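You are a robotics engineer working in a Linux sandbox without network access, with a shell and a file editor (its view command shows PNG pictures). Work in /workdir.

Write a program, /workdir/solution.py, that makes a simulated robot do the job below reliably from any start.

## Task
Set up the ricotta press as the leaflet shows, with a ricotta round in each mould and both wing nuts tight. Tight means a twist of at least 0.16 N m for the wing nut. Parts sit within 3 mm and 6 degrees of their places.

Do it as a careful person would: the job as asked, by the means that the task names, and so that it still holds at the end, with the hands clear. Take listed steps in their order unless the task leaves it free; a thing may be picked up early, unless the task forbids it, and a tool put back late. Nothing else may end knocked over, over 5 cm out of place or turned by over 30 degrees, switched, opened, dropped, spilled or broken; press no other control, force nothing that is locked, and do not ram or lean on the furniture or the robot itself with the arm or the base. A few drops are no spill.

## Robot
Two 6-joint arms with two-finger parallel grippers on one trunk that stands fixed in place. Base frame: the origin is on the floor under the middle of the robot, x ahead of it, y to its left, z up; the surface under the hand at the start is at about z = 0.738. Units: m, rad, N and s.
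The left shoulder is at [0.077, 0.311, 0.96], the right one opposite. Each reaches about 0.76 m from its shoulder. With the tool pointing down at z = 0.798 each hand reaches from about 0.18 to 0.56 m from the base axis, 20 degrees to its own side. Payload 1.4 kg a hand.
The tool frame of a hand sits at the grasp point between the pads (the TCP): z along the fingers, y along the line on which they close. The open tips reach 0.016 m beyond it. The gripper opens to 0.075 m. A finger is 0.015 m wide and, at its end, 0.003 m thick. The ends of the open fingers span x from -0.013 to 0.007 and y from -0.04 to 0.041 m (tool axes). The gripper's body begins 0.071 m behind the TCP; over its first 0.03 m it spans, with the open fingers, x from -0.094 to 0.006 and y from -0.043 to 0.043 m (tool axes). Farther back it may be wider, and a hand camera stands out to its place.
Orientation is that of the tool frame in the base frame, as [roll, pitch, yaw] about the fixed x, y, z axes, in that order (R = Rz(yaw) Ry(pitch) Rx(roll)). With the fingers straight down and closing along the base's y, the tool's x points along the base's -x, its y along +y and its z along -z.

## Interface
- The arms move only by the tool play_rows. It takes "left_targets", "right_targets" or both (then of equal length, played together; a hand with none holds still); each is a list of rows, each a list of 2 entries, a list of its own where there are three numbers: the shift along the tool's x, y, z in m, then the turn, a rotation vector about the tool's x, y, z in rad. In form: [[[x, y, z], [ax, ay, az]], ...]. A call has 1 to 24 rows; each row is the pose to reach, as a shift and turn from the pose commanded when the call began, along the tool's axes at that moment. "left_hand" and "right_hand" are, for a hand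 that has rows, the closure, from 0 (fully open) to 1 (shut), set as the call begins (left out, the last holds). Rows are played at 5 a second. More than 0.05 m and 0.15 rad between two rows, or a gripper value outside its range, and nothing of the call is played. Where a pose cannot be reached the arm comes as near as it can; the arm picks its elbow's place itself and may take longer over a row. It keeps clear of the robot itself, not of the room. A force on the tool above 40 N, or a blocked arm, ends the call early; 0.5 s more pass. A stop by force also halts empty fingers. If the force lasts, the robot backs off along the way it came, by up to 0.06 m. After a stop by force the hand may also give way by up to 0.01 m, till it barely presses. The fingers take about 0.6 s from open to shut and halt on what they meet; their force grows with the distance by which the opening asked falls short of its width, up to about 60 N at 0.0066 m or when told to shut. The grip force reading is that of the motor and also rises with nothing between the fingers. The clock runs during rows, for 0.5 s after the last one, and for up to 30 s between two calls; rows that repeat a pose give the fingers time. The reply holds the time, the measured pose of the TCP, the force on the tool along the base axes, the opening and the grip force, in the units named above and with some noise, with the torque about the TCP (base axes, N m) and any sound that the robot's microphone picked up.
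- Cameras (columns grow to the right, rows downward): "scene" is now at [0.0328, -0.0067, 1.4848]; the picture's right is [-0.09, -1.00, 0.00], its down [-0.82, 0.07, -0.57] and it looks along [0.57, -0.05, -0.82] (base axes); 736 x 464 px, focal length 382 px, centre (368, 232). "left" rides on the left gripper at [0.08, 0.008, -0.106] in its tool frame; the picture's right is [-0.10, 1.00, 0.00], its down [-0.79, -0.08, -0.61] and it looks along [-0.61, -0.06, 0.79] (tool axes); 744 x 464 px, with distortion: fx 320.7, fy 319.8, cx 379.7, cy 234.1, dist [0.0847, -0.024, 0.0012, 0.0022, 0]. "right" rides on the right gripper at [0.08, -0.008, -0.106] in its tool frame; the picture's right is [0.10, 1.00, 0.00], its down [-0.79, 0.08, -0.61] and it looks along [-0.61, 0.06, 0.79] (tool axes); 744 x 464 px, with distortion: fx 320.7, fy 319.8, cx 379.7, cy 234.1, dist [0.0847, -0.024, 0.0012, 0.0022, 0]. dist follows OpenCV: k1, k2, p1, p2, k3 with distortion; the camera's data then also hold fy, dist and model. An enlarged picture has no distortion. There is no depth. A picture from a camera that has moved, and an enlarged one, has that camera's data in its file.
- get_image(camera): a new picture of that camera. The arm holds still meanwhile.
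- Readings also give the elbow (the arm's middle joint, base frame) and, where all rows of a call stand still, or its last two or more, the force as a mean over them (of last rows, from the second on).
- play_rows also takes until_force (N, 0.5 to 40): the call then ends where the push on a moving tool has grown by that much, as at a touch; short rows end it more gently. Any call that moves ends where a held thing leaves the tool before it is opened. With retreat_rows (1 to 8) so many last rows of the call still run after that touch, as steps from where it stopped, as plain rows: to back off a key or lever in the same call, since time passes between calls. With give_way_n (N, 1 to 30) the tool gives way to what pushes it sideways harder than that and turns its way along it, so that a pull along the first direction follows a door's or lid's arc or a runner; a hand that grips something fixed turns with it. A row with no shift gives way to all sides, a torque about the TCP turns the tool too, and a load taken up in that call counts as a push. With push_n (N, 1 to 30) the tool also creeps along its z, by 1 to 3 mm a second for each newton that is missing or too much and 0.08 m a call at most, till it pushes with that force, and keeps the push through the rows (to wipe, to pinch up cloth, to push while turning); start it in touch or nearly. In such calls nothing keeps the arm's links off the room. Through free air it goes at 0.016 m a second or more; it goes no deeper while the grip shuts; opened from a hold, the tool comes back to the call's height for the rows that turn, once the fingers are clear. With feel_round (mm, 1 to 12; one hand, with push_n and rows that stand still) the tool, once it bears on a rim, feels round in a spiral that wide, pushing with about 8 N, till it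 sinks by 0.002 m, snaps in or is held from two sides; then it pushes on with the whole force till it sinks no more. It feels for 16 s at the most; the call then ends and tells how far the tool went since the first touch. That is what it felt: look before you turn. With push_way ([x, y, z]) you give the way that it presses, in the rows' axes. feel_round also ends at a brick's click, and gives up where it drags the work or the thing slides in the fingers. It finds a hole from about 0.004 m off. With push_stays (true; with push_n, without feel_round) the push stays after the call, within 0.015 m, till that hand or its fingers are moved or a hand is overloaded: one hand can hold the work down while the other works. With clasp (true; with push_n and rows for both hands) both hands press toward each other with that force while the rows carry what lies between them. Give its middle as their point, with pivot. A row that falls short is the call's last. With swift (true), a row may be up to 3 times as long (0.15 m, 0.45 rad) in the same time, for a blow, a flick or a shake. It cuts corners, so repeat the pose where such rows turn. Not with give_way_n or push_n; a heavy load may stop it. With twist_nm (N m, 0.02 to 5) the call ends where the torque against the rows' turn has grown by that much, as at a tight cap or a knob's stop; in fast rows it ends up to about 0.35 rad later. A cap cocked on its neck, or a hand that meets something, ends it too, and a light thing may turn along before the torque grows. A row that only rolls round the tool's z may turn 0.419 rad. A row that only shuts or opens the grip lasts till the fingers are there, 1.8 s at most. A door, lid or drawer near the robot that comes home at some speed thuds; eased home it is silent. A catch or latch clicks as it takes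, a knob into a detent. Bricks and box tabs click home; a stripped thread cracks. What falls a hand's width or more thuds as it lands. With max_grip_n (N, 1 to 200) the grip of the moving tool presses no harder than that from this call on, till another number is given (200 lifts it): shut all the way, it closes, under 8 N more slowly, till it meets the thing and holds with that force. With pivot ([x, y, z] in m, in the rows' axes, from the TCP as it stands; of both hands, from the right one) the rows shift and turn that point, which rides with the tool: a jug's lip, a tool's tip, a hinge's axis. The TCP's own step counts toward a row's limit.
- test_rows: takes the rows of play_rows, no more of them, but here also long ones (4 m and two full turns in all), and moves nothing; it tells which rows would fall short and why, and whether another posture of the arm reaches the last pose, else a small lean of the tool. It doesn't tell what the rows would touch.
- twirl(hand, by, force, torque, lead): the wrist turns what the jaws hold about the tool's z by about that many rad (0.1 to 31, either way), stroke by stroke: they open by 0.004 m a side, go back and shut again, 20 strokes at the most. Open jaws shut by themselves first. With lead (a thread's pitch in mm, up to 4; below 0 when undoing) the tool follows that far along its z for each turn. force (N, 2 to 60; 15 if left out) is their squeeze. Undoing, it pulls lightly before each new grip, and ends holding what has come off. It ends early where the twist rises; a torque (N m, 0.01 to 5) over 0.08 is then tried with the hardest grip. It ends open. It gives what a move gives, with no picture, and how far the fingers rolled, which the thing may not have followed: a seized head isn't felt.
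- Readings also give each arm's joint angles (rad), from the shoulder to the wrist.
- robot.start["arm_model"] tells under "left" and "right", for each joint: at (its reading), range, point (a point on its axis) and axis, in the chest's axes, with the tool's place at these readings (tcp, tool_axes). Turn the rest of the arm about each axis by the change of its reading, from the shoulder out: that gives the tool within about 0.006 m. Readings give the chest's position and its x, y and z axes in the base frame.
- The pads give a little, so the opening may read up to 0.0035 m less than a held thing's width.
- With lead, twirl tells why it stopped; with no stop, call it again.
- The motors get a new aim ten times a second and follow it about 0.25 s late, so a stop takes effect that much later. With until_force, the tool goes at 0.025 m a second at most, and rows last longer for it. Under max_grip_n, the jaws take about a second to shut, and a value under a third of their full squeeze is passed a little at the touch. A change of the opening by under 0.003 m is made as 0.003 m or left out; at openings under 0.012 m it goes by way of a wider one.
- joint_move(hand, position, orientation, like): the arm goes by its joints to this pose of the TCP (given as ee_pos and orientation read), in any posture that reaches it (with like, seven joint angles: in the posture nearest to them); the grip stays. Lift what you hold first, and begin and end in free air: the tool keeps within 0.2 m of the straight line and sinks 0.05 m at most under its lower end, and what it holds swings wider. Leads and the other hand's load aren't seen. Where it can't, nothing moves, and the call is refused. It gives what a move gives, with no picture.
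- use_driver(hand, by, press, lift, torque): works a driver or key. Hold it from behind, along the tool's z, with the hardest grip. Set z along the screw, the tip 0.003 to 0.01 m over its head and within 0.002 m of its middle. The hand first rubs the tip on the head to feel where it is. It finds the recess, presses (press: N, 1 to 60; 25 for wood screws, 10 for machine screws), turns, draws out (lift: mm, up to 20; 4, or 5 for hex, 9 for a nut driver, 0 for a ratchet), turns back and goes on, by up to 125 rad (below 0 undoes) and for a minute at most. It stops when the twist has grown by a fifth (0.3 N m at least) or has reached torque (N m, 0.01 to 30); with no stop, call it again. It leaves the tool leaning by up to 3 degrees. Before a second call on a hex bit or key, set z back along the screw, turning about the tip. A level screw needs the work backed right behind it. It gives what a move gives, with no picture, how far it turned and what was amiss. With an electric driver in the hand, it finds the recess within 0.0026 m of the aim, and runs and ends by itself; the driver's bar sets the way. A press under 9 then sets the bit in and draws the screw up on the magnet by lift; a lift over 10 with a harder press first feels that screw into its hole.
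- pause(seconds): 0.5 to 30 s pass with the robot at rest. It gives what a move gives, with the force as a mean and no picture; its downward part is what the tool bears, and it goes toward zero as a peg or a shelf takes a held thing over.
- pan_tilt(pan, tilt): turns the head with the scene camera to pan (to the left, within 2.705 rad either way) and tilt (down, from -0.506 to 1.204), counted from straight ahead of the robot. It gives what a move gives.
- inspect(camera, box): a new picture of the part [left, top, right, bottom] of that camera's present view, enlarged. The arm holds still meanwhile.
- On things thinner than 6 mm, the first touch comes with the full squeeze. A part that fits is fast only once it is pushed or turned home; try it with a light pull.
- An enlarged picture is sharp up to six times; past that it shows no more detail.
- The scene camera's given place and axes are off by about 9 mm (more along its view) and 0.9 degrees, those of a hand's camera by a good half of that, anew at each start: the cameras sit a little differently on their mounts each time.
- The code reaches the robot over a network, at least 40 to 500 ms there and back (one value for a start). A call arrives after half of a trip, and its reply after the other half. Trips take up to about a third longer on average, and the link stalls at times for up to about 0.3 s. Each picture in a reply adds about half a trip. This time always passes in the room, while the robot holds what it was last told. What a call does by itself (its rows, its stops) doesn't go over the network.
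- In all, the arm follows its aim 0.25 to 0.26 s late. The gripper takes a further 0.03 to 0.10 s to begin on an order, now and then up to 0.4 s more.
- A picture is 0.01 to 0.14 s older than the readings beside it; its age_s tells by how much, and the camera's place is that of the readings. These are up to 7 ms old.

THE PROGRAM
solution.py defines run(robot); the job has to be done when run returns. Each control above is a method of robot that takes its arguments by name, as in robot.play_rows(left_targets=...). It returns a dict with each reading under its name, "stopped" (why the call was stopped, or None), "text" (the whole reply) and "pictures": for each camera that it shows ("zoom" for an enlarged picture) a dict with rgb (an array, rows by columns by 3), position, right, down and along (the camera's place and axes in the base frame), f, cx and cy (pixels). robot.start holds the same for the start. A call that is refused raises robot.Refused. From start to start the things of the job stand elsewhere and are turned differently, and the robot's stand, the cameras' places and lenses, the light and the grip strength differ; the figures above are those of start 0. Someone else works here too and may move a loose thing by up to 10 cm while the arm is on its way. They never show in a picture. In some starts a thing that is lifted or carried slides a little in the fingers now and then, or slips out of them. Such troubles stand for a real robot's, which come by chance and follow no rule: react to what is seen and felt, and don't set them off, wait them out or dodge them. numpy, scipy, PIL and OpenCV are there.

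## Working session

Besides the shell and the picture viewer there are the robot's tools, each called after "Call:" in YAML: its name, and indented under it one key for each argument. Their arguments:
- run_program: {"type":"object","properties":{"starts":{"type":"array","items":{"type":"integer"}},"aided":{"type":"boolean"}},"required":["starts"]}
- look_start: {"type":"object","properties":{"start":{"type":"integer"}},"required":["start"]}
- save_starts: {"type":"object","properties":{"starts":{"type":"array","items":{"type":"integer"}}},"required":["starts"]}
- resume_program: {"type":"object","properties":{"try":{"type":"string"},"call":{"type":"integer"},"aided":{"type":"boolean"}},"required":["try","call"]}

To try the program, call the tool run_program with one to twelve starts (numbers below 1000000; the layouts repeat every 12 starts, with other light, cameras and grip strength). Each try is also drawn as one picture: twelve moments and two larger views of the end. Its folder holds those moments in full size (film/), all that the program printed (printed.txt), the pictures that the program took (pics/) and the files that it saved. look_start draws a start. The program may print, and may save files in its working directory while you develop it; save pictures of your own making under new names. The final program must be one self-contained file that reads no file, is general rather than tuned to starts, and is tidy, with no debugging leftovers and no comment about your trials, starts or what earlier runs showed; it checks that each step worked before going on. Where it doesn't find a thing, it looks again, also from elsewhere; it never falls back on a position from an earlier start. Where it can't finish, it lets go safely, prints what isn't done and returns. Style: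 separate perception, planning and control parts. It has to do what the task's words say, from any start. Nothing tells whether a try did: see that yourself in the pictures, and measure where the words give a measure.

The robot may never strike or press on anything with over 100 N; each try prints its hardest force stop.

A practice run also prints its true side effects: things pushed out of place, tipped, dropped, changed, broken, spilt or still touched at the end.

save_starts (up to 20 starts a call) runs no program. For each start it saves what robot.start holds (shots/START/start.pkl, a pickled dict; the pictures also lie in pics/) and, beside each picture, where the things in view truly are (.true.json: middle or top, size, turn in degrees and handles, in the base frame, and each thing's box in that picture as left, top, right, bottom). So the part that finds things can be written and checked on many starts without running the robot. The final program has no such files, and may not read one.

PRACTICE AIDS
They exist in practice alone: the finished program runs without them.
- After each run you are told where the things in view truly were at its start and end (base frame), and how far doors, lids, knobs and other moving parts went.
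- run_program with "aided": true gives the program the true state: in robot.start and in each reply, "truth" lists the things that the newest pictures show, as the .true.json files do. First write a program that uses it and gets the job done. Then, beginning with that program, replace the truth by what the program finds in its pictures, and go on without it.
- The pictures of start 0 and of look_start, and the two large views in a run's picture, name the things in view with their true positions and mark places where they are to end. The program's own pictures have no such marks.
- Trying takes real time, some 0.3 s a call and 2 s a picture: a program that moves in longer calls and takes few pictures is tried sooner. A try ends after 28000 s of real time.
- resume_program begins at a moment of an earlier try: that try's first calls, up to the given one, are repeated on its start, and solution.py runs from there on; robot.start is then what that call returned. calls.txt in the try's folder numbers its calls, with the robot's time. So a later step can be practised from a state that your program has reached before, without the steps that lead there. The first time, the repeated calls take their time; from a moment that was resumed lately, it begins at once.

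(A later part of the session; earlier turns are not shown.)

```bash
cd /workdir/dev; cat p5_*.py
```

```text
# ----------------------------------------------------------------------------
# Perception: what is where on the bench
# ----------------------------------------------------------------------------
ENDS = (-1, 1)
SEAT_X = {"mould": RING_X, "round": RING_X, "follower": RING_X, "bar": 0.0, "spacer": ROD_X, "nut": ROD_X}
SEAT_Z = {"mould": 26.3, "round": 30.0, "follower": 74.0, "bar": 124.0, "spacer": 140.0, "nut": 160.0}
WORK_AREA = np.array([[0.22, -0.62], [0.76, 0.62]])
TABLE_GUESS = 0.741


class Trouble(Exception):
    """A step has not gone as it should."""


class Bench:
    """The press, the parts and the trays, in the frame that the scene camera gives."""

    def __init__(self):
        self.table, self.scale, self.scale_doubt = TABLE_GUESS, 1.0, 0.025
        self.shapes = part_shapes(self.scale)
        self.press, self.trays, self.loose, self.seated = None, [], [], {}
        self.free_spots = []

    def size(self, millimetres):
        return millimetres * MM * self.scale

    def body(self, kind, pose):
        return Body(self.shapes[kind], pose, kind)

    def rod(self, end):
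        return self.body("rod", self.press.pose @ shifted(end * self.size(ROD_X), 0, self.size(ROD_TOP)))

    def seat(self, kind, end):
        return self.press.pose @ shifted(end * self.size(SEAT_X[kind]), 0, self.size(SEAT_Z[kind]))

    def mouth(self, kind, end):
        """The place where the foot of a part enters its seat."""
        if kind in ("round", "follower"):
            return self.seated["mould", end].place + self.size(HEIGHT["mould"]) * UP
        return apply(self.press.pose, self.size(np.array([end * SEAT_X[kind], 0, RING_TOP if kind == "mould" else ROD_TOP])))

    def assembly(self):
        return [self.press, *map(self.rod, ENDS), *self.seated.values()]

    def everything(self):
        return [*self.assembly(), *self.loose, *self.trays]

    def move_press(self, pose):
        motion = pose @ inverse(self.press.pose)
        for body in (self.press, *self.seated.values()):
            body.pose = motion @ body.pose

    def rescale(self, scale, eye):
        """Take the parts to be of another size, and so at another distance from the scene camera."""
        factor, self.scale, self.shapes = scale / self.scale, scale, part_shapes(scale)
        self.table = eye[2] + factor * (self.table - eye[2])
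        for body in (self.press, *self.seated.values(), *self.loose, *self.trays):
            body.pose = rigid(body.pose[:3, :3], eye + factor * (body.place - eye))
            body.shape = self.shapes.get(body.kind, body.shape)

    def open_seats(self, kind):
        return [end for end in ([0] if kind == "bar" else ENDS) if (kind, end) not in self.seated]

    def middle(self, part):
        return apply(part.pose, self.size(HEIGHT[part.kind]) / 2 * UP)

    def floor_at(self, place):
        """The height of the table, a tray or the press's base, whichever is under place."""
        point = np.array([[*place[:2], self.table + 2 * MM]])
        if self.press.distance(point)[0] <= 0:
            return self.table + self.size(SEAT_Z["mould"])
        return self.table + TRAY_FLOOR * any(tray.distance(point)[0] <= 0 for tray in self.trays)

    def resting(self, part, place):
        """The part, turned as it is, with its middle over place and its lowest edge on the floor."""
        drop = part.points[:, 2].min() - self.floor_at(place)
        return part.at(shifted(*(place - self.middle(part))[:2], -drop) @ part.pose)

    def landed(self, part, view):
        """The part moved along the line of sight to where it rests on the press, a tray or the table."""
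        middle = self.middle(part)
        for floor in self.table + np.array([self.size(SEAT_Z["mould"]), TRAY_FLOOR, 0]):
            place = view.on_level(view.project(middle), floor + middle[2] - part.points[:, 2].min())[0]
            if self.floor_at(place) > floor - MM:
                break
        return self.resting(part, place)

    def is_on_press(self, part):
        return self.floor_at(self.middle(part)) > self.table + TRAY_RIM

    def missing(self, kind):
        return len(self.open_seats(kind)) - sum(part.kind == kind for part in self.loose)


class Camera:
    """Takes enlarged pictures of given points."""

    def __init__(self, link, name, picture):
        self.link, self.name, self.wide = link, name, View(picture)
        self.distortion = picture["dist"][:2] if "dist" in picture else (0.0, 0.0)

    def pixels(self, local):
        flat = np.clip(local[:, :2] / np.maximum(local[:, 2:], 0.02), -1.2, 1.2)
        squared = np.sum(flat ** 2, axis=1, keepdims=True)
        return self.wide.centre + self.wide.focal * flat * (
            1 + self.distortion[0] * squared + self.distortion[1] * squared ** 2)

    def enlarge(self, local):
        """A picture that takes in these points, given in the camera's own frame."""
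        size = self.wide.size
        pixels = np.clip(self.pixels(local), 0, size)
        low, high = pixels.min(axis=0), pixels.max(axis=0)
        half = size / 2 * np.clip(np.max((high - low) / size), 0.2, 1.0)
        middle = np.clip((low + high) / 2, half, size - half)
        box = [float(edge) for edge in (*(middle - half), *(middle + half))]
        return View(self.link.call("inspect", camera=self.name, box=box)["pictures"]["zoom"])


def box_around(bodies, margin):
    """Corner points of the room that the bodies' edges take up, with a margin."""
    corners = []
    for body in bodies:
        points = body.shape.points
        corners.append(apply(body.pose, grid(*zip(points.min(axis=0) - margin, points.max(axis=0) + margin))))
    return np.vstack(corners)


def tile(middle, half):
    return middle + grid([-half, half], [-half, half], [0, 0.05])


class Surveyor:
    """Finds the press and the trays with the scene camera."""

    def __init__(self, link, bench, pan, tilt):
        self.bench = bench
        link.call("pan_tilt", pan=pan, tilt=tilt)
        self.camera = Camera(link, "scene", link.call("get_image", camera="scene")["pictures"]["scene"])
        self.eye = self.camera.wide.eye

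    def view_of(self, points):
        return self.camera.enlarge(apply(inverse(self.camera.wide.pose), points))

    def find_press(self, scales):
        """Sweep the middle of the table for the drip tray; its size in the picture gives the scale."""
        bench, found = self.bench, []
        for y in (0.0, 0.2, -0.2):
            middle = np.array([0.48, y, bench.table])
            view, shapes = self.view_of(tile(middle, 0.27)), {part_shapes(s)["press"]: s for s in scales}
            for body in sweep(view, shapes, bench.size(34.5), middle, 0.3, np.arange(0, 180, 5) * DEG, 3, shrink=3):
                fit = refine([view], [body], body.pose, [0.02, 0.02, 0.03, 0.01, 0.01, 0.05])
                found.append((fit.score, shapes[body.shape], fit.motion @ body.pose))
            score, scale, pose = max(found, key=lambda entry: entry[0])
            if score > 0.42:
                factor = (self.eye[2] - bench.table) / (self.eye[2] - pose[2, 3])
                return upright(self.eye + factor * (pose[:3, 3] - self.eye), yaw_of(pose)), scale * factor
        return None

    def survey_press(self):
        bench = self.bench
        found = not bench.seated and self.find_press([bench.scale] if bench.press else np.linspace(0.9, 1.1, 6))
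        if found:
            pose, scale = found
            if not bench.press:
                bench.scale, bench.shapes = scale, part_shapes(scale)
            bench.press = bench.body("press", pose)
        elif not (bench.press and self.follow_press()):
            raise Trouble("the press is not to be seen")

    def follow_press(self):
        """Find the press again, with what is on it, near where it was."""
        bench = self.bench
        for spread, turns in ((0.008, [0]), (0.05, np.arange(-60, 61, 4) * DEG)):
            view = self.view_of(box_around(bench.assembly(), 0.02 + 2 * spread))
            fit = search([view], bench.assembly(), bench.press.pose,
                         [spread, spread, 0.004, 0.01, 0.01, 5 * spread], turns=turns)
            if fit.score > 0.36:
                pose = fit.motion @ bench.press.pose
                place = view.on_level(view.project(pose[:3, 3]), bench.table)[0]
                bench.move_press(upright(place, yaw_of(pose)))
                return True
        return False

    def survey_trays(self):
        """The trays are the large blue patches."""
        bench = self.bench
        middle = np.array([0.5, 0.0, bench.table + TRAY_RIM])
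        view = self.view_of(grid(*WORK_AREA.T, [bench.table]))
        top = view.from_above(middle, 0.66, cell=2 * MM)
        red, _, blue = cv2.GaussianBlur(top.rgb.astype(np.float32), (0, 0), 1).transpose(2, 0, 1)
        blueness = (blue - red) / (blue + red + 10)
        middle_rows = blueness[len(blue) * 2 // 5:len(blue) * 3 // 5]
        mask = np.uint8(blueness > np.percentile(middle_rows, 92) - 0.1)
        mask = cv2.morphologyEx(mask, cv2.MORPH_OPEN, np.ones((3, 3)))
        bench.trays, beside = [], np.ones_like(mask)
        for contour in cv2.findContours(mask, cv2.RETR_EXTERNAL, cv2.CHAIN_APPROX_SIMPLE)[0]:
            box = cv2.boxPoints(cv2.minAreaRect(contour))
            corners = top.on_level(box, middle[2])
            long, wide = sorted((corners[1] - corners[0], corners[2] - corners[1]), key=norm, reverse=True)
            if 0.2 < norm(long) < 0.45 and 0.09 < norm(wide) < 0.3:
                pose = upright([*corners.mean(axis=0)[:2], bench.table], np.arctan2(long[1], long[0]))
                bench.trays.append(Body(tray_shape(norm(long) / 2, norm(wide) / 2), pose, "tray"))
                cv2.fillConvexPoly(beside, box.astype(np.int32), 0)
        bench.free_spots = self.find_free_spots(top, mask > beside, beside)

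    @staticmethod
    def find_free_spots(top, bare_tray, beside):
        """Places in the view from above with nothing but bare tray, or bare table near a tray, around them."""
        def inset(mask):
            return cv2.distanceTransform(np.uint8(mask), cv2.DIST_L2, 3) / top.focal

        away = inset(beside)
        around = (away > 0.01) & (away < 0.06)
        if not around.any():
            return []
        colour = np.log(cv2.blur(top.rgb.astype(np.float32), (5, 5)) + 10)
        table = np.linalg.norm(colour - np.median(colour[around], axis=0), axis=2) < 0.45
        free = (inset(table & (away > 0)) > 0.045) & (away < 0.1) | (inset(bare_tray) > 0.036)
        return top.on_level(10 * np.argwhere(free[::10, ::10])[:, ::-1], top.eye[2] - 1)


class PartFinder:
    """Finds loose parts in the pictures that view_of takes: first roughly in tiles, then close up."""

    EDGE_HEIGHT = {"mould": 60, "round": 43, "bar": 16, "follower": 8, "spacer": 20, "nut": 12}
    LEAST_SCORE = {"mould": 0.36, "round": 0.36, "bar": 0.4, "follower": 0.3, "spacer": 0.39, "nut": 0.28}
    LEANS = {"mould": (0, 15, 90, 180), "round": (0, 15, 90), "bar": (0, 15), "follower": (0, 20, 105),
             "spacer": (0, 90), "nut": (0, 20)}

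    def __init__(self, bench, view_of, middles, colours):
        self.bench, self.view_of, self.colours = bench, view_of, colours
        self.tiles = [(view_of(tile(middle, 0.24)), middle) for middle in middles]

    def find(self, kind, number, fallen=False):
        """Add up to so many parts of a kind to the bench's loose ones."""
        bench, tried, found = self.bench, [], []
        guess = self.guess_fallen if fallen else self.guess_standing
        guesses = [each for view, middle in self.tiles if number > 0 for each in guess(view, middle, kind)]
        for _, place in sorted(guesses, key=lambda entry: -entry[0]):
            if len(tried) < number + 4 and (fallen or len(found) < number) and self.is_vacant(place, tried):
                score, part, colour = self.identify(kind, place)
                tried.append(part)
                if score > self.LEAST_SCORE[kind] and self.is_vacant(bench.middle(part), [each for _, each in found]):
                    found.append((score, part))
                    self.colours.setdefault(kind, colour)
        bench.loose += [part for _, part in sorted(found, key=lambda entry: -entry[0])[:number]]

    def is_vacant(self, place, more=()):
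        return all(body.distance(place[None])[0] > 0.004 for body in [*self.bench.assembly(), *self.bench.loose, *more])

    def fitted(self, view, part, blurs):
        """The part laid onto the picture's edges and then on the floor; with its score and the evidence for it."""
        bench, others = self.bench, [*self.bench.assembly(), *self.bench.loose]
        lean = 1e-4 + 0.03 * np.sin(lean_of(part.pose)) + 0.24 * abs(np.sin(2 * lean_of(part.pose)))
        fit = refine([view], [part], rigid(None, bench.middle(part)), [0.004, 0.004, 0.003, lean, lean, 0.15],
                     others, blurs=blurs)
        part = part.at(fit.motion @ part.pose)
        score, evidence = view.support_for(part, others, 0.4)
        if part.kind in self.colours and part.kind != "nut":
            score -= 0.6 * max(norm(view.colour_of(part) - self.colours[part.kind]) - 0.45, 0)
        return score, evidence, bench.landed(part, view)

    def guess_standing(self, view, middle, kind):
        bench, guesses = self.bench, []
        yaws = np.arange(0, 180, 3) * DEG if kind == "bar" else [0]
        for body in sweep(view, [bench.shapes[kind]], bench.size(self.EDGE_HEIGHT[kind]), middle, 0.25, yaws, 8):
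            for yaw in np.arange(0, 180, 15) * DEG if kind == "nut" else [0]:
                part = bench.body(kind, body.pose @ turned(2, yaw))
                if self.is_vacant(bench.middle(part)):
                    guesses.append((self.fitted(view, part, (2, 1.5, 1.2))[0], bench.middle(part)))
        return guesses

    def guess_fallen(self, view, middle, kind):
        maps = view.edge_maps(2, ignored=[*self.bench.assembly(), *self.bench.loose])
        seeds = [seed for place in middle + grid([-0.14, 0, 0.14], [-0.12, 0, 0.12], [0])
                 for seed in self.seeds(view, maps, kind, place, 0.085)[:4]]
        fits = [self.fitted(view, part, (3, 2, 1.5, 1.2)) for part in seeds]
        return [(score, self.bench.middle(part)) for score, _, part in fits]

    def seeds(self, view, maps, kind, place, radius):
        """A part in all the ways that it may rest, each at its likeliest spot near place; the likeliest first."""
        bench, seeds = self.bench, []
        reach = int(radius * view.focal / norm(place - view.eye) / 2)
        for lean in self.LEANS[kind]:
            step = 4 if kind == "bar" else 15 if kind == "nut" or 45 < lean < 135 else 60 if lean % 180 else 360
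            for yaw in np.arange(0, 360, step) * DEG:
                part = bench.resting(bench.body(kind, turned(2, yaw) @ turned(0, lean * DEG)), place)
                middle, (_, pixels, normals) = bench.middle(part), view.outline([part], spacing=4)
                if len(pixels) > 20:
                    score, cell = peaks_of(correlate(maps, pixels, normals, 2, reach), 1)[0]
                    spot = view.on_level(view.project(middle) + 2 * (cell - reach), middle[2])[0]
                    seeds.append((score, part.at(rigid(None, spot - middle) @ part.pose)))
        return [bench.landed(part, view) for _, part in sorted(seeds, key=lambda seed: -seed[0])]

    def identify(self, kind, place):
        """How well a part of this kind is seen close up at place, and how it rests there."""
        half = 0.13 if kind == "bar" else 0.05
        view = self.view_of(place + grid([-half, half], [-half, half], [0]))
        seeds = self.seeds(view, view.edge_maps(2), kind, place, 0.015)
        standing = [part for part in seeds if lean_of(part.pose) < 0.01]
        fits = [self.fitted(view, part, (4, 2, 1.5, 1.2)) for part in standing[:3] + seeds[:8]]
        score, _, part = max(fits, key=lambda fit: fit[1] * (1.25 if lean_of(fit[2].pose) < 0.01 else 1))
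        return score, part, view.colour_of(part)
```

```bash
cd /workdir/dev; cat p6_*.py
```

```text
# ----------------------------------------------------------------------------
# Control: one arm with its gripper
# ----------------------------------------------------------------------------
class Link:
    """The robot's controls, with the newest readings kept at hand."""

    def __init__(self, robot):
        self.robot, self.readings = robot, dict(robot.start)

    def call(self, control, **arguments):
        try:
            reply = getattr(self.robot, control)(**arguments)
        except self.robot.Refused as refusal:
            raise Trouble(f"{control} was refused: {refusal}") from refusal
        self.readings.update(reply)
        return reply


class Hand:
    """Moves one gripper in the bench's frame.

    The readings are off by a shift of the wrist and a turn about it.  The
    hand's camera measures both; doubt is how far they may have drifted since.
    """

    def __init__(self, link, side):
        self.link, self.side = link, side
        self.offset, self.skew = np.zeros(3), np.eye(3)
        self.doubt = np.array([0.018, 3 * DEG])
        self.aim = self.reading
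        self.free_lag = np.zeros(6)
        self.gripping, self.held, self.grasp = False, None, np.eye(4)

    def read(self, name):
        return np.array(self.link.readings[f"{self.side}_{name}"], float)

    @property
    def opening(self):
        return float(self.read("opening"))

    @property
    def reading(self):
        return rigid(Rotation.from_euler("xyz", self.read("orientation")).as_matrix(), self.read("ee_pos"))

    @property
    def pose(self):
        reading = self.reading
        rotation = self.skew @ reading[:3, :3]
        return rigid(rotation, apply(reading, WRIST_IN_TOOL) + self.offset - rotation @ WRIST_IN_TOOL)

    @property
    def place(self):
        return self.pose[:3, 3]

    def as_read(self, pose):
        rotation = self.skew.T @ pose[:3, :3]
        return rigid(rotation, apply(pose, WRIST_IN_TOOL) - self.offset - rotation @ WRIST_IN_TOOL)

    def seen_at(self, pose):
        reading = self.reading
        self.skew = pose[:3, :3] @ reading[:3, :3].T
        self.offset = apply(pose, WRIST_IN_TOOL) - apply(reading, WRIST_IN_TOOL)

    def carried(self, tool=None):
        """The held part where it is now, or where it would be with the tool at another pose."""
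        return self.held.at((self.pose if tool is None else tool) @ self.grasp)

    def margin(self, pose):
        return reach_margin(self.side, self.as_read(pose))

    def play(self, poses, hold=1, **options):
        """Shift the arm's aim as the tool would go from its present pose through these poses.

        Tells whether a rising torque ended the move; any other stop is trouble.
        """
        start, was = self.reading, np.eye(4)
        steps = [inverse(start) @ self.as_read(pose) for pose in poses]
        steps += steps[-1:] * hold
        for first in range(0, len(steps), 24):
            chunk = [inverse(was) @ step for step in steps[first:first + 24]]
            rows = [[twist[:3].tolist(), twist[3:].tolist()] for twist in map(to_twist, chunk)]
            reply = self.link.call("play_rows", **{f"{self.side}_targets": rows}, **options)
            was, self.aim = was @ chunk[-1], self.aim @ chunk[-1]
            if reply["stopped"] or "out of reach" in reply["text"]:
                self.aim = displaced(self.reading, self.free_lag)
            if reply["stopped"]:
                break
        distance, angle = apart(start, self.reading)
        growth = np.array([0.04 * distance + 0.002 * angle, 0.08 * distance + 0.02 * angle])
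        self.doubt = np.maximum(self.doubt, np.minimum(self.doubt + growth, [0.008, 1.5 * DEG]))
        if reply["stopped"] and "torque grew" not in reply["stopped"]:
            raise Trouble(f"the {self.side} arm {reply['stopped']}")
        return bool(reply["stopped"])

    def go(self, waypoints, step=0.03, ending=()):
        """Move through free air."""
        self.play([*poses_along([self.pose, *waypoints], step, 0.14, eased=True), *ending])

    def settle(self, goal, tolerance=2 * MM, lever=0.04, tries=4):
        """Go to a pose; a dying shake at the end frees the joints of their friction."""
        for _ in range(tries):
            aim = displaced(goal, -self.strain)
            self.go([aim], 0.014, shaken(aim))
            self.free_lag = self.lag()
            miss = difference(goal, self.pose)
            if norm(miss[:3] * [1, 1, 0.4]) < tolerance and norm(miss[3:] * [0.5, 0.5, 1]) * lever < tolerance:
                break

    def lag(self):
        return difference(self.aim, self.reading)

    @property
    def strain(self):
        """How far the aim has run ahead of the tool since it last hung free: a shift and a turn."""
        return self.lag() - self.free_lag

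    def nudge(self, shift, turn=(0, 0, 0), step=0.006):
        goal = displaced(self.pose, np.concatenate([shift, turn]))
        self.play(poses_along([self.pose, goal], step, 0.1))

    def swing(self, centre, angle, step, sink=0.0, **options):
        """Turn about the vertical through centre; tells whether a rising torque ended it."""
        count = int(abs(angle) / step) + 1
        shares = np.arange(1, count + 1) / count
        return self.play([shifted(z=-sink * k) @ swung(self.pose, centre, angle * k) for k in shares], **options)

    def relax(self):
        """Take the strain out of the arm."""
        strain = self.strain
        self.nudge(-strain[:3], -strain[3:])

    def open_to(self, width):
        self.gripping = False
        self.play([self.pose], **{f"{self.side}_hand": float(np.clip(1 - width / FULL_OPENING, 0, 1))})

    def shut(self, force):
        """Close the fingers with this force and tell how far apart they came to rest."""
        self.gripping = True
        for _ in range(5):
            before = self.opening
            self.play([self.pose], hold=3, max_grip_n=force, **{f"{self.side}_hand": 1.0})
            if abs(self.opening - before) < 0.4 * MM:
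                break
        return self.opening


# ----------------------------------------------------------------------------
# Perception: the camera on a hand
# ----------------------------------------------------------------------------
class Eye:
    """Tells where a hand is among the things on the bench, and how it holds a part."""

    def __init__(self, hand, bench, picture):
        self.hand, self.bench = hand, bench
        self.camera = Camera(hand.link, hand.side, picture)
        self.mount = inverse(hand.reading) @ self.camera.wide.pose
        self.correction = np.eye(4)

    def pose_for(self, tool):
        return tool @ self.correction @ self.mount

    def view_of(self, points):
        hand = self.hand
        view = self.camera.enlarge(apply(inverse(self.pose_for(hand.pose)), points))
        view.pose = hand.pose @ self.correction @ inverse(hand.reading) @ view.pose
        view.screens = [Body(finger_screen(hand.opening), hand.pose)]
        return view

    def calibrate(self):
        """Find how the camera sits on its mount from the picture of the open fingers."""
        tool = self.hand.pose
        fingers = Body(finger_shape(self.hand.opening), tool)
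        view = self.view_of(apply(tool, grid([0.007], [-0.055, 0.055], [0.03, -0.025])))
        view.screens, fits = [], []
        for depth in (-0.014, 0.0, 0.014):
            guess = rigid(None, depth * view.pose[:3, 2])
            rough = search([view], [fingers.at(guess @ tool)], view.pose, [0.003, 0.003, 0.008, 0.007, 0.007, 0.007])
            fits.append(refine([view], [fingers], view.pose, [0.003, 0.003, 0.009, 0.007, 0.007, 0.007],
                               twist=to_twist(inverse(view.pose) @ rough.motion @ guess @ view.pose),
                               blurs=(6, 4, 3, 2, 1.5, 1)))
        fit = max(fits, key=lambda each: each.merit)
        if fit.score > 0.6:
            self.correction = inverse(tool) @ inverse(fit.motion) @ tool @ self.correction
        return fit.score > 0.6

    def locate(self, view, bodies, least=0.3):
        """Correct the hand's pose so that these bodies appear where the picture has them."""
        hand = self.hand
        frame = rigid(None, hand.place)
        others = [body for body in self.bench.everything() if body.kind != "rod" and body not in bodies]
        spread = np.repeat(hand.doubt + [MM, 0.3 * DEG], 3)
        turns = np.array([0, -1, 1] if spread[5] > 0.03 else [0]) * spread[5]
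        fit = search([view], bodies, frame, spread, others + ([hand.carried()] if hand.held else []), turns)
        if fit.score < least or fit.count < 25:
            return False
        self.shift(view, inverse(fit.motion))
        hand.doubt = np.minimum(hand.doubt, [1.5 * MM, 0.7 * DEG])
        return True

    def shift(self, view, motion):
        self.hand.seen_at(motion @ self.hand.pose)
        view.pose = motion @ view.pose
        view.screens = [body.at(motion @ body.pose) for body in view.screens]

    def pinpoint(self, view, body, spread, others=(), lean=0.004):
        """Where a body is that may have slid and turned by about spread and tipped by lean; and how well it fits."""
        turn = spread / 0.03 if body.kind == "bar" else spread / 0.01 if body.kind == "nut" else lean
        others = [*others, *([self.hand.carried()] if self.hand.held else [])]
        fit = search([view], [body], rigid(None, body.points.mean(axis=0)),
                     [spread, spread, 0.6 * MM + 0.03 * lean, lean, lean, turn], others)
        return fit.motion @ body.pose, fit.score

    def find_again(self, view, part):
        """Correct the pose of a loose part, which need not stand straight; tells whether it is there."""
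        others = [body for body in [*self.bench.assembly(), *self.bench.loose] if body is not part]
        pose, score = self.pinpoint(view, part, 0.005, others, lean=0.12)
        if lean_of(part.pose) < 8 * DEG:
            straight, as_good = self.pinpoint(view, part.at(upright(part.place, yaw_of(part.pose))), 0.005, others)
            if as_good > score - 0.08 or lean_of(pose) < 4 * DEG:
                pose, score = upright(straight[:3, 3], yaw_of(straight)), as_good
        if score > 0.35:
            part.pose = pose
        return score > 0.35

    def centre_on(self, rod):
        """Correct the hand's place so that the top of this rod appears exactly where it is seen."""
        view = self.view_of(box_around([rod], 0.012))
        pose, score = self.pinpoint(view, rod, 1.2 * MM, self.bench.seated.values())
        if score > 0.45:
            self.shift(view, rigid(None, rod.place - pose[:3, 3]))

    def judge_seat(self, part):
        """Whether a part, given at its seat, is "seated", "askew" or "absent"; its pose is corrected."""
        view = self.view_of(box_around([part, part.at(raised(part.pose, 0.015))], 0.01))
        others = [body for body in self.bench.assembly() if body is not part]
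        turn = {"nut": 0.1, "bar": 0.006}.get(part.kind, 1e-4)
        turns = np.arange(0, 180, 15) * DEG if part.kind == "nut" else [0]
        fits = []
        for guess in (part.at(part.pose @ turned(2, angle)) for angle in turns):
            fit = refine([view], [guess], guess.pose, [0.5 * MM, 0.5 * MM, 0.1 * MM, 0.001, 0.001, turn], others)
            fits.append((fit.score, fit.motion @ guess.pose))
        score, pose = max(fits, key=lambda entry: entry[0])
        part.pose = upright([*pose[:2, 3], part.place[2]], yaw_of(pose))
        free = search([view], [part], part.pose, [0.003, 0.003, 0.005, 0.08, 0.08, 3 * turn], others)
        loose = part.at(free.motion @ part.pose)
        if free.score > score + 0.06 and np.abs(loose.points - part.points).max() > 0.0065:
            part.pose = loose.pose
            return "askew" if view.support_for(part, others)[0] > 0.3 else "absent"
        return "seated" if max(view.support_for(each, others)[0] for each in (part, loose)) > 0.2 else "absent"

    def weigh_up_grasp(self, view, spread):
        """Correct how the held part lies in the fingers and tell how well it is seen there."""
        hand = self.hand
        part, frame = hand.carried(), hand.pose @ shifted(*PAD) @ turned(0, np.pi / 2)
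        others = [body for body in self.bench.everything() if body.kind != "tray"]
        fit = search([view], [part], frame, spread * np.array([1, 1, 0.4, 10, 10, 25]), others)
        slid = search([view], [part], frame, [0.005, 0.005, MM, 0.03, 0.03, 0.2], others, np.arange(-24, 25, 6) * DEG)
        if slid.merit * min(1.0, 1.2 * slid.count / max(fit.count, 1)) > fit.score + 0.04:
            fit = slid
        if fit.score > 0.3:
            hand.grasp = inverse(hand.pose) @ fit.motion @ part.pose
        return fit.score
```

```bash
cd /workdir/dev; cat p7_*.py
```

```text
# ----------------------------------------------------------------------------
# Planning: grasps and ways that are within reach and clear of everything
# ----------------------------------------------------------------------------
GRIP_DEPTH = {"mould": 22, "round": 10, "follower": 14, "bar": 6, "spacer": 7, "nut": 4}
JAW_ROOM = {"mould": 0.02, "round": 0.02, "follower": 0.024, "bar": 0.013, "spacer": 0.018, "nut": 0.014}
PEEK = {"bar": (0.0, 0.028, 0.01), "spacer": (0.006, 0.009, 0.014), "nut": (0.006, 0.009, 0.014)}
BAR_GRIP_X = 50.0
LOOK_DISTANCE = 0.075
LEAST_MARGIN = 0.07
STEEPEST = 52 * DEG
FEASIBLE = -0.45
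STROKE = (106 * DEG, -90 * DEG)


def pad_pose(place, heading, tilt):
    """The tool's pose with the middle of its pads at place."""
    return tool_pose(place, heading, tilt) @ shifted(*-PAD)


def lowest_tip(tool, opening):
    return apply(tool, grid([-0.005, 0.007], [-opening / 2, opening / 2], [TIP_REACH]))[:, 2].min()


def backed_off(tool, distance):
    """The tool drawn back on a line between its own axis and the vertical."""
    way = UP - 1.5 * tool[:3, 2]
    return rigid(None, way * distance / norm(way)) @ tool


def park_pose(side):
    return tool_pose([0.19, 0.46 * SIDES[side], 1.0], -25 * DEG * SIDES[side], 10 * DEG)


def holding(grasp, place, heading):
    """The tool's pose that has a part, held as in grasp, upright at place."""
    tool = inverse(grasp)
    return upright(place, heading - heading_of(tool)) @ tool


def best_of(options):
    """The option, a tuple that begins with its worth, that is worth most."""
    return max(options, key=lambda option: option[0], default=(-9.0, None))


class Planner:
    def __init__(self, bench):
        self.bench = bench

    def jaw_gap(self, kind):
        return min(FULL_OPENING, self.bench.size(WIDTH[kind]) + JAW_ROOM[kind])

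    def grip_pose(self, part, spin, tilt):
        """The tool's pose on a part: turned by spin about the part's axis and tilted against it."""
        place = (self.bench.size(HEIGHT[part.kind]) - GRIP_DEPTH[part.kind] * MM) * UP
        if part.kind == "bar":
            place = place - self.bench.size(BAR_GRIP_X) * level(spin)
        tool = part.pose @ pad_pose(place, spin, tilt)
        dip = part.points[:, 2].min() + 3 * MM - lowest_tip(tool, self.jaw_gap(part.kind))
        return raised(tool, np.clip(dip, 0, 5 * MM))

    def clearance(self, tools, points, ignored=(), floor=True):
        """For each tool pose, the least distance from these points of the hand to anything else.

        Without floor, the points may come as low as the table and graze a tray's rim.
        """
        tools = np.asarray(tools)
        points = (points @ tools[:, :3, :3].transpose(0, 2, 1) + tools[:, None, :3, 3]).reshape(-1, 3)
        gaps = (points[:, 2] - self.bench.table) * (1 if floor else 6)
        for body in self.bench.everything():
            if body not in ignored and body.kind not in ignored:
                top = body.place[2] + (0.03 if body.kind in ("rod", "tray") else 0.08)
                near = (points[:, 2] < top + 0.03) & (np.abs(points[:, :2] - body.place[:2]).max(axis=1) < (
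                    0.22 if body.kind in ("press", "bar", "tray") else 0.11))
                if near.any():
                    extra = 0.01 if body.kind in ("tray", "press") and not floor else 0
                    gaps[near] = np.minimum(gaps[near], body.distance(points[near]) + extra)
        return gaps.reshape(len(tools), -1).min(axis=1)

    def comfort(self, hand, tools, opening, ignored=()):
        """From 0 (just feasible) to 1: how much room and reach the hand has at these poses."""
        if tools[0][2, 2] > -np.cos(STEEPEST):
            return -9.0
        reach = min((hand.margin(tool) - LEAST_MARGIN) / 0.2 for tool in tools)
        if reach < 0:
            return reach - 1
        points = hand_points(opening)
        tips = points[:, 2] > -0.02
        room = min(self.clearance(tools, points[tips], ignored, floor=False).min(),
                   self.clearance(tools, points[~tips], ignored).min())
        aside = wrapped(heading_of(tools[0]) - bearing(hand.side, tools[0][:3, 3]))
        return min(reach, (room - 0.003) / 0.012, 1.0) - 0.1 * abs(aside) - abs(tools[0][2, 1])

    def taking(self, hand, part, tilt):
        """How well and at which pose the tool grips a part with this tilt against its axis."""
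        options = []
        for spin in np.arange(0, 360, 180 if part.kind in ("bar", "nut") else 15) * DEG:
            tool = self.grip_pose(part, spin, tilt)
            tools = [tool, backed_off(tool, 0.03), backed_off(tool, LOOK_DISTANCE), raised(tool, 0.03)]
            options.append((self.comfort(hand, tools, self.jaw_gap(part.kind), [part]), tool))
        return best_of(options)

    def peek_place(self, hand, kind, mouth, heading):
        """Where to hold a part so that the camera sees both it and the mouth of its seat."""
        ahead, aside, up = PEEK.get(kind, (0.0, 0.0, 0.014))
        inward = np.sign(wrapped(heading - bearing(hand.side, mouth))) or 1
        return mouth + ahead * level(heading) + inward * aside * level(heading + np.pi / 2) + up * UP

    def putting(self, hand, kind, grasp, end):
        """How well and at which heading a part, held as in grasp, goes into a seat."""
        seat, mouth = self.bench.seat(kind, end), self.bench.mouth(kind, end)
        lowest = {"nut": mouth - 0.006 * UP, "round": mouth - 0.024 * UP}.get(kind, seat[:3, 3])
        beneath = {"round": ["mould"], "spacer": ["bar", "rod"], "nut": ["rod"]}.get(kind, [])
        headings = bearing(hand.side, mouth) + np.arange(-90, 91, 15) * DEG
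        options = []
        for heading in yaw_of(seat) + np.array([0, np.pi]) if kind == "bar" else headings:
            places = (lowest, mouth + 0.01 * UP, self.peek_place(hand, kind, mouth, heading))
            tools = [holding(grasp, place, heading) for place in places]
            options.append((self.comfort(hand, tools, self.jaw_gap(kind), beneath), heading))
        return best_of(options)

    def fetching(self, hand, part, end):
        """How well this hand takes a part to a seat, and the tool's pose on the part for that."""
        options = []
        for tilt in np.arange(0, 46, 5) * DEG:
            worth, tool = self.taking(hand, part, tilt)
            if worth > FEASIBLE:
                more = self.putting(hand, part.kind, inverse(tool) @ part.pose, end)[0]
                options.append((min(worth, more) + 0.1 * max(worth, more) - 0.3 * tilt, tool))
        return best_of(options)

    def righting(self, hand, part):
        """The same for taking a part to set it down again, as nearly upright as can be."""
        options = []
        for tilt in np.arange(-180, 180, 5) * DEG:
            worth, tool = self.taking(hand, part, tilt)
            if worth > FEASIBLE:
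                lean = abs(tilt - np.clip(tilt, -20 * DEG, 40 * DEG))
                options.append((3 + min(worth, 0.5) - 0.5 * lean - (lean > 35 * DEG), tool))
        return best_of(options)

    def setting_down(self, hand):
        """The tool's pose that has the held part on a free spot, so that it stands or can be righted from there."""
        wanted, options = tilt_of(inverse(hand.grasp)), []
        spots = sorted(self.bench.free_spots, key=lambda spot: norm(spot - shoulder_of(hand.side)))[:60]
        for tilt in {np.clip(wanted, low * DEG, high * DEG) for low, high in ((-28, 48), (-18, 38))}:
            lean = abs(wanted - tilt)
            for spot in spots:
                for heading in bearing(hand.side, spot) + np.arange(-100, 101, 20) * DEG:
                    part = self.bench.resting(hand.carried(tool_pose(spot, heading, tilt)), spot)
                    tool = part.pose @ inverse(hand.grasp)
                    tools = [raised(tool, 0.004), raised(tool, 0.03), backed_off(tool, LOOK_DISTANCE)]
                    if wanted - tilt > 30 * DEG:
                        again = pad_pose(apply(tool, PAD), heading, -22 * DEG)
                        tools += [again, backed_off(again, LOOK_DISTANCE)]
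                    room = self.clearance([raised(part.pose, 0.006)], part.shape.points)[0]
                    if room > 0.005:
                        options.append((self.comfort(hand, tools, self.jaw_gap(part.kind)) - 2 * lean, lean, tool))
        options = [(worth, tool) for worth, lean, tool in options if worth + 2 * lean > FEASIBLE]
        if not options:
            raise Trouble(f"there is no room to set the {hand.held.kind} down")
        return best_of(options)[1]

    def viewing(self, hand, kind, end):
        """How well and from which pose this hand's camera looks into a seat."""
        part = self.bench.body(kind, upright(self.bench.mouth(kind, end), yaw_of(self.bench.press.pose)))
        worth, tool = best_of(self.taking(hand, part, tilt) for tilt in np.array([10, 25, 40]) * DEG)
        return worth, backed_off(tool, 0.045)

    def hauling(self, hand, end, presses):
        """The tool's poses on a rod while the press goes through these poses, and the reach to spare."""
        def tools(tilt):
            places = [apply(press, [end * self.bench.size(ROD_X), 0, self.bench.size(ROD_TOP) - 0.05]) for press in presses]
            return [pad_pose(place - 0.005 * level(bearing(hand.side, place)), bearing(hand.side, place), tilt)
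                    for place in places]

        def spare(tilt):
            poses = [raised(tool, 0.035) for tool in tools(tilt)]
            return min(0.25, *map(hand.margin, poses)) - 0.1 * tilt

        tilt = max(np.arange(10, 46, 5) * DEG, key=spare)
        return tools(tilt), spare(tilt)

    def turning(self, hand, nut):
        """The tilt at which this hand best swings through half a turn on a nut, and the reach to spare."""
        def spare(tilt):
            headings = bearing(hand.side, nut.place) + np.linspace(*STROKE, 9)
            poses = [self.grip_pose(nut.at(upright(nut.place + 0.006 * UP)), heading, tilt) for heading in headings]
            return min(0.2, *map(hand.margin, poses)) - 0.1 * tilt

        tilt = max(np.arange(0, 26, 5) * DEG, key=spare)
        return tilt, spare(tilt)

    def wound_up(self, hand, nut, tilt):
        """The tool's pose on a nut, turned as far back as the wrist allows."""
        farthest = bearing(hand.side, nut.place) + STROKE[0]
        return self.grip_pose(nut, np.pi * ((farthest - yaw_of(nut.pose)) // np.pi), tilt)

    def route(self, hand, goal):
        """Waypoints from where the hand is to goal; None if there is no free way."""
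        points = hand_points(hand.opening)
        if hand.held:
            points = np.vstack([points, apply(hand.grasp, hand.held.shape.points)])
        for room in (0.03, 0.018, 0.008):
            way = Roadmap(self, hand, points, room + hand.doubt[0]).way(hand.pose, goal)
            if way:
                return way
        return None


class Roadmap:
    """Finds a short way on which these points of a hand keep some room to everything."""

    def __init__(self, planner, hand, points, room):
        self.planner, self.hand, self.points, self.room = planner, hand, points, room

    def clearance(self, poses):
        return self.planner.clearance(poses, self.points)

    def roomy(self, poses, margin=0.03):
        poses = [pose for pose in poses if self.hand.margin(pose) >= margin - 1e-6]
        return [pose for pose, gap in zip(poses, self.clearance(poses)) if gap >= self.room] if poses else []

    def is_free(self, start, goal):
        poses = poses_along([start, goal], 0.012, 0.08)
        least = min(0.03, self.hand.margin(start), self.hand.margin(goal)) - 0.005
        return (all(self.hand.margin(pose) >= least for pose in poses[::2])
                and self.clearance(poses).min() >= min(self.room, self.clearance([start, goal]).min() - 0.002))

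    def escapes(self, pose):
        inward = -level(bearing(self.hand.side, pose[:3, 3]))
        return self.roomy([rigid(None, up * UP + back * inward) @ pose for back in (0, 0.02, 0.05, 0.09, 0.15)
                           for up in (0, 0.02, 0.05, 0.08, 0.12, 0.16, 0.2)], min(0.03, self.hand.margin(pose)))

    def detours(self, start, goal):
        middle, across = between(start, goal, 0.5), np.linspace(-0.12, 0.12, 5)
        places = middle[:3, 3] + grid(across, across, [0.02, 0.08, 0.14])
        return self.roomy([pose for place in places if place[0] > 0.22 for pose in (
            rigid(middle[:3, :3], place), tool_pose(place, bearing(self.hand.side, place), 25 * DEG))])

    def way(self, start, goal):
        leaving, arriving = self.escapes(start), self.escapes(goal)
        poses = [start, goal, *leaving, *arriving, *self.detours(start, goal)]
        places, axes = np.array(poses)[:, :3, 3], np.array(poses)[:, :3, :3].reshape(-1, 9)
        lengths = np.linalg.norm(places[:, None] - places, axis=2) + 0.03 * np.linalg.norm(axes[:, None] - axes, axis=2)
        costs = lengths + np.where(lengths > 1e-6, 0.02, 1e-6)
        index = np.arange(len(poses)) - 2
        costs[0, (index < 0) | (index >= len(leaving))] = 0
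        costs[(index < len(leaving)) | (index >= len(leaving) + len(arriving)), 1] = 0
        checked = set()
        for _ in range(250):
            before, path = dijkstra(costs, indices=0, return_predecessors=True)[1], [1]
            while path[0] > 0:
                path.insert(0, before[path[0]])
            if path[0] < 0:
                break
            for edge in zip(path, path[1:]):
                if edge not in checked and not self.is_free(poses[edge[0]], poses[edge[1]]):
                    costs[edge] = 0
                    break
                checked.add(edge)
            else:
                return [poses[b] for a, b in zip(path, path[1:]) if lengths[a, b] > 1e-6] or [goal]
        return None


class HaulPlanner:
    """Plans how to draw the loose press to where both arms reach all over it.

    Lifted a little by one rod, the press trails its other end like a barrow.
    A state is its x, y and yaw; a move is the end held, a turn and an advance.
    """

    MOVES = grid(ENDS, np.arange(-80, 81, 5) * DEG, np.arange(-0.015, 0.17, 0.015))
    CELL = 0.005

    def __init__(self, bench):
        self.bench = bench
        self.start = np.array([*bench.press.place[:2], yaw_of(bench.press.pose)])
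        rim = grid(np.linspace(-120, 120, 7), np.linspace(-68, 68, 5), [0])[:, :2]
        self.rim = bench.size(rim[(np.abs(rim) == [120, 68]).any(axis=1)])
        self.room = self.map_room()
        self.least_room = min(0.02, self.room_at(self.start[None])[0] - 0.003)
        self.deepest = self.points(self.start[None], self.rim)[..., 0].max() + 0.005
        self.fronts = [min(corners_of(tray), key=lambda corner: corner[0]) for tray in bench.trays]

    def map_room(self):
        bench = self.bench
        xs, ys = (np.arange(low, high, self.CELL) for low, high in WORK_AREA.T)
        points = grid(xs, ys, [bench.table + 3 * MM])
        gaps = [body.distance(points) for body in [*bench.trays, *bench.loose]]
        return np.min([np.ones(len(points)), *gaps], axis=0).reshape(len(ys), len(xs)).T

    @staticmethod
    def points(states, local):
        cos, sin = np.cos(states[:, 2:]), np.sin(states[:, 2:])
        x, y = np.transpose(local)
        return np.stack([states[:, :1] + cos * x - sin * y, states[:, 1:2] + sin * x + cos * y], axis=-1)

    def room_at(self, states):
        cells = np.round((self.points(states, self.rim) - WORK_AREA[0]) / self.CELL).astype(int)
        cells = np.clip(cells, 0, np.array(self.room.shape) - 1)
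        return self.room[cells[..., 0], cells[..., 1]].min(axis=1)

    def hauled(self, states, moves, share=1.0):
        end, turn, advance = moves[:, 0], share * moves[:, 1], share * moves[:, 2]
        yaws = states[:, 2] + np.outer([0, 0.5, 1], turn)
        lengths = end * np.array([-self.bench.size(120) + 0 * turn, advance, self.bench.size(120) + 0 * turn])
        shift = np.column_stack([(lengths * np.cos(yaws)).sum(axis=0), (lengths * np.sin(yaws)).sum(axis=0), turn])
        return states + shift

    def rods(self, states):
        return self.points(states, [(end * self.bench.size(ROD_X), 0) for end in ENDS])

    def misfit(self, states):
        """By how many metres the rods and rings lie beyond the easy reach of the arms."""
        rods = self.rods(states)
        left, right = (np.linalg.norm(rods - shoulder_of(side)[:2], axis=2) for side in SIDES)
        is_left = rods[..., 1] > rods[:, ::-1, 1]
        own, other = np.where(is_left, left, right), np.where(is_left, right - 0.52, left - 0.55)
        askew = np.abs(wrapped(states[:, 2] - np.pi / 2, np.pi)) - 10 * DEG
        return (np.maximum(own - 0.4, 0) + 0.5 * np.maximum(other, 0)).sum(axis=1) + 0.06 * np.maximum(askew, 0)

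    def on_table(self, states):
        """The trays stand on the table, so whatever lies behind their fronts does too."""
        rods = self.rods(states)
        if len(self.fronts) == 2:
            a, b = self.fronts
            front = a[0] + (rods[..., 1] - a[1]) * (b[0] - a[0]) / (b[1] - a[1])
        else:
            front = 0.37
        nearest = min(0.025, np.min(self.rods(self.start[None])[..., 0] - np.mean(front)))
        return (rods[..., 0] - front).min(axis=1) >= nearest

    def effort(self, states, moves):
        """What each move costs; infinite where it cannot be made."""
        possible, reaches = np.ones(len(states), bool), []
        for share in np.linspace(0, 1, 6):
            now = self.hauled(states, moves, share)
            held = self.rods(now)[np.arange(len(now)), (moves[:, 0] > 0).astype(int)]
            reaches.append([np.linalg.norm(held - shoulder_of(side)[:2], axis=1) for side in SIDES])
            if share:
                possible &= (self.room_at(now) >= self.least_room) & self.on_table(now)
                possible &= self.points(now, self.rim)[..., 0].max(axis=1) <= self.deepest
        reach = np.max(reaches, axis=0).min(axis=0)
        cost = 0.008 + 0.003 * np.abs(moves[:, 1]) + 0.02 * np.abs(moves[:, 2]) + 0.15 * np.maximum(reach - 0.54, 0)
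        return np.where(possible & (reach < 0.61), cost, np.inf)

    def next_move(self):
        """The end to hold and the press's poses along the first move of the best plan; None if it stands well."""
        states, spent, firsts = self.start[None], np.zeros(1), None
        best, least = None, self.misfit(states)[0] - 0.004
        for _ in range(4):
            origin, move = (index.ravel() for index in np.indices((len(states), len(self.MOVES))))
            reached = self.hauled(states[origin], self.MOVES[move])
            misfit = self.misfit(reached)
            keep = np.flatnonzero(self.on_table(reached))
            keep = keep[np.argsort(misfit[keep] + spent[origin[keep]])[:40000]]
            total = spent[origin[keep]] + self.effort(states[origin[keep]], self.MOVES[move[keep]])
            order = np.argsort(total + misfit[keep])[:min(500, np.isfinite(total).sum())]
            if not len(order):
                break
            keep = keep[order]
            states, spent, firsts = reached[keep], total[order], move[keep] if firsts is None else firsts[origin[keep]]
            if spent[0] + misfit[keep[0]] < least:
                best, least = self.MOVES[firsts[0]], spent[0] + misfit[keep[0]]
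        if best is None:
            return None
        path = [self.hauled(self.start[None], best[None], share)[0] for share in np.linspace(0, 1, 9)]
        return int(best[0]), [upright((x, y, self.bench.table), yaw) for x, y, yaw in path]


def corners_of(tray):
    x, y = tray.shape.solids[0].offsets[:2]
    return apply(tray.pose, grid([-x, x], [-y, y], [0]))
```

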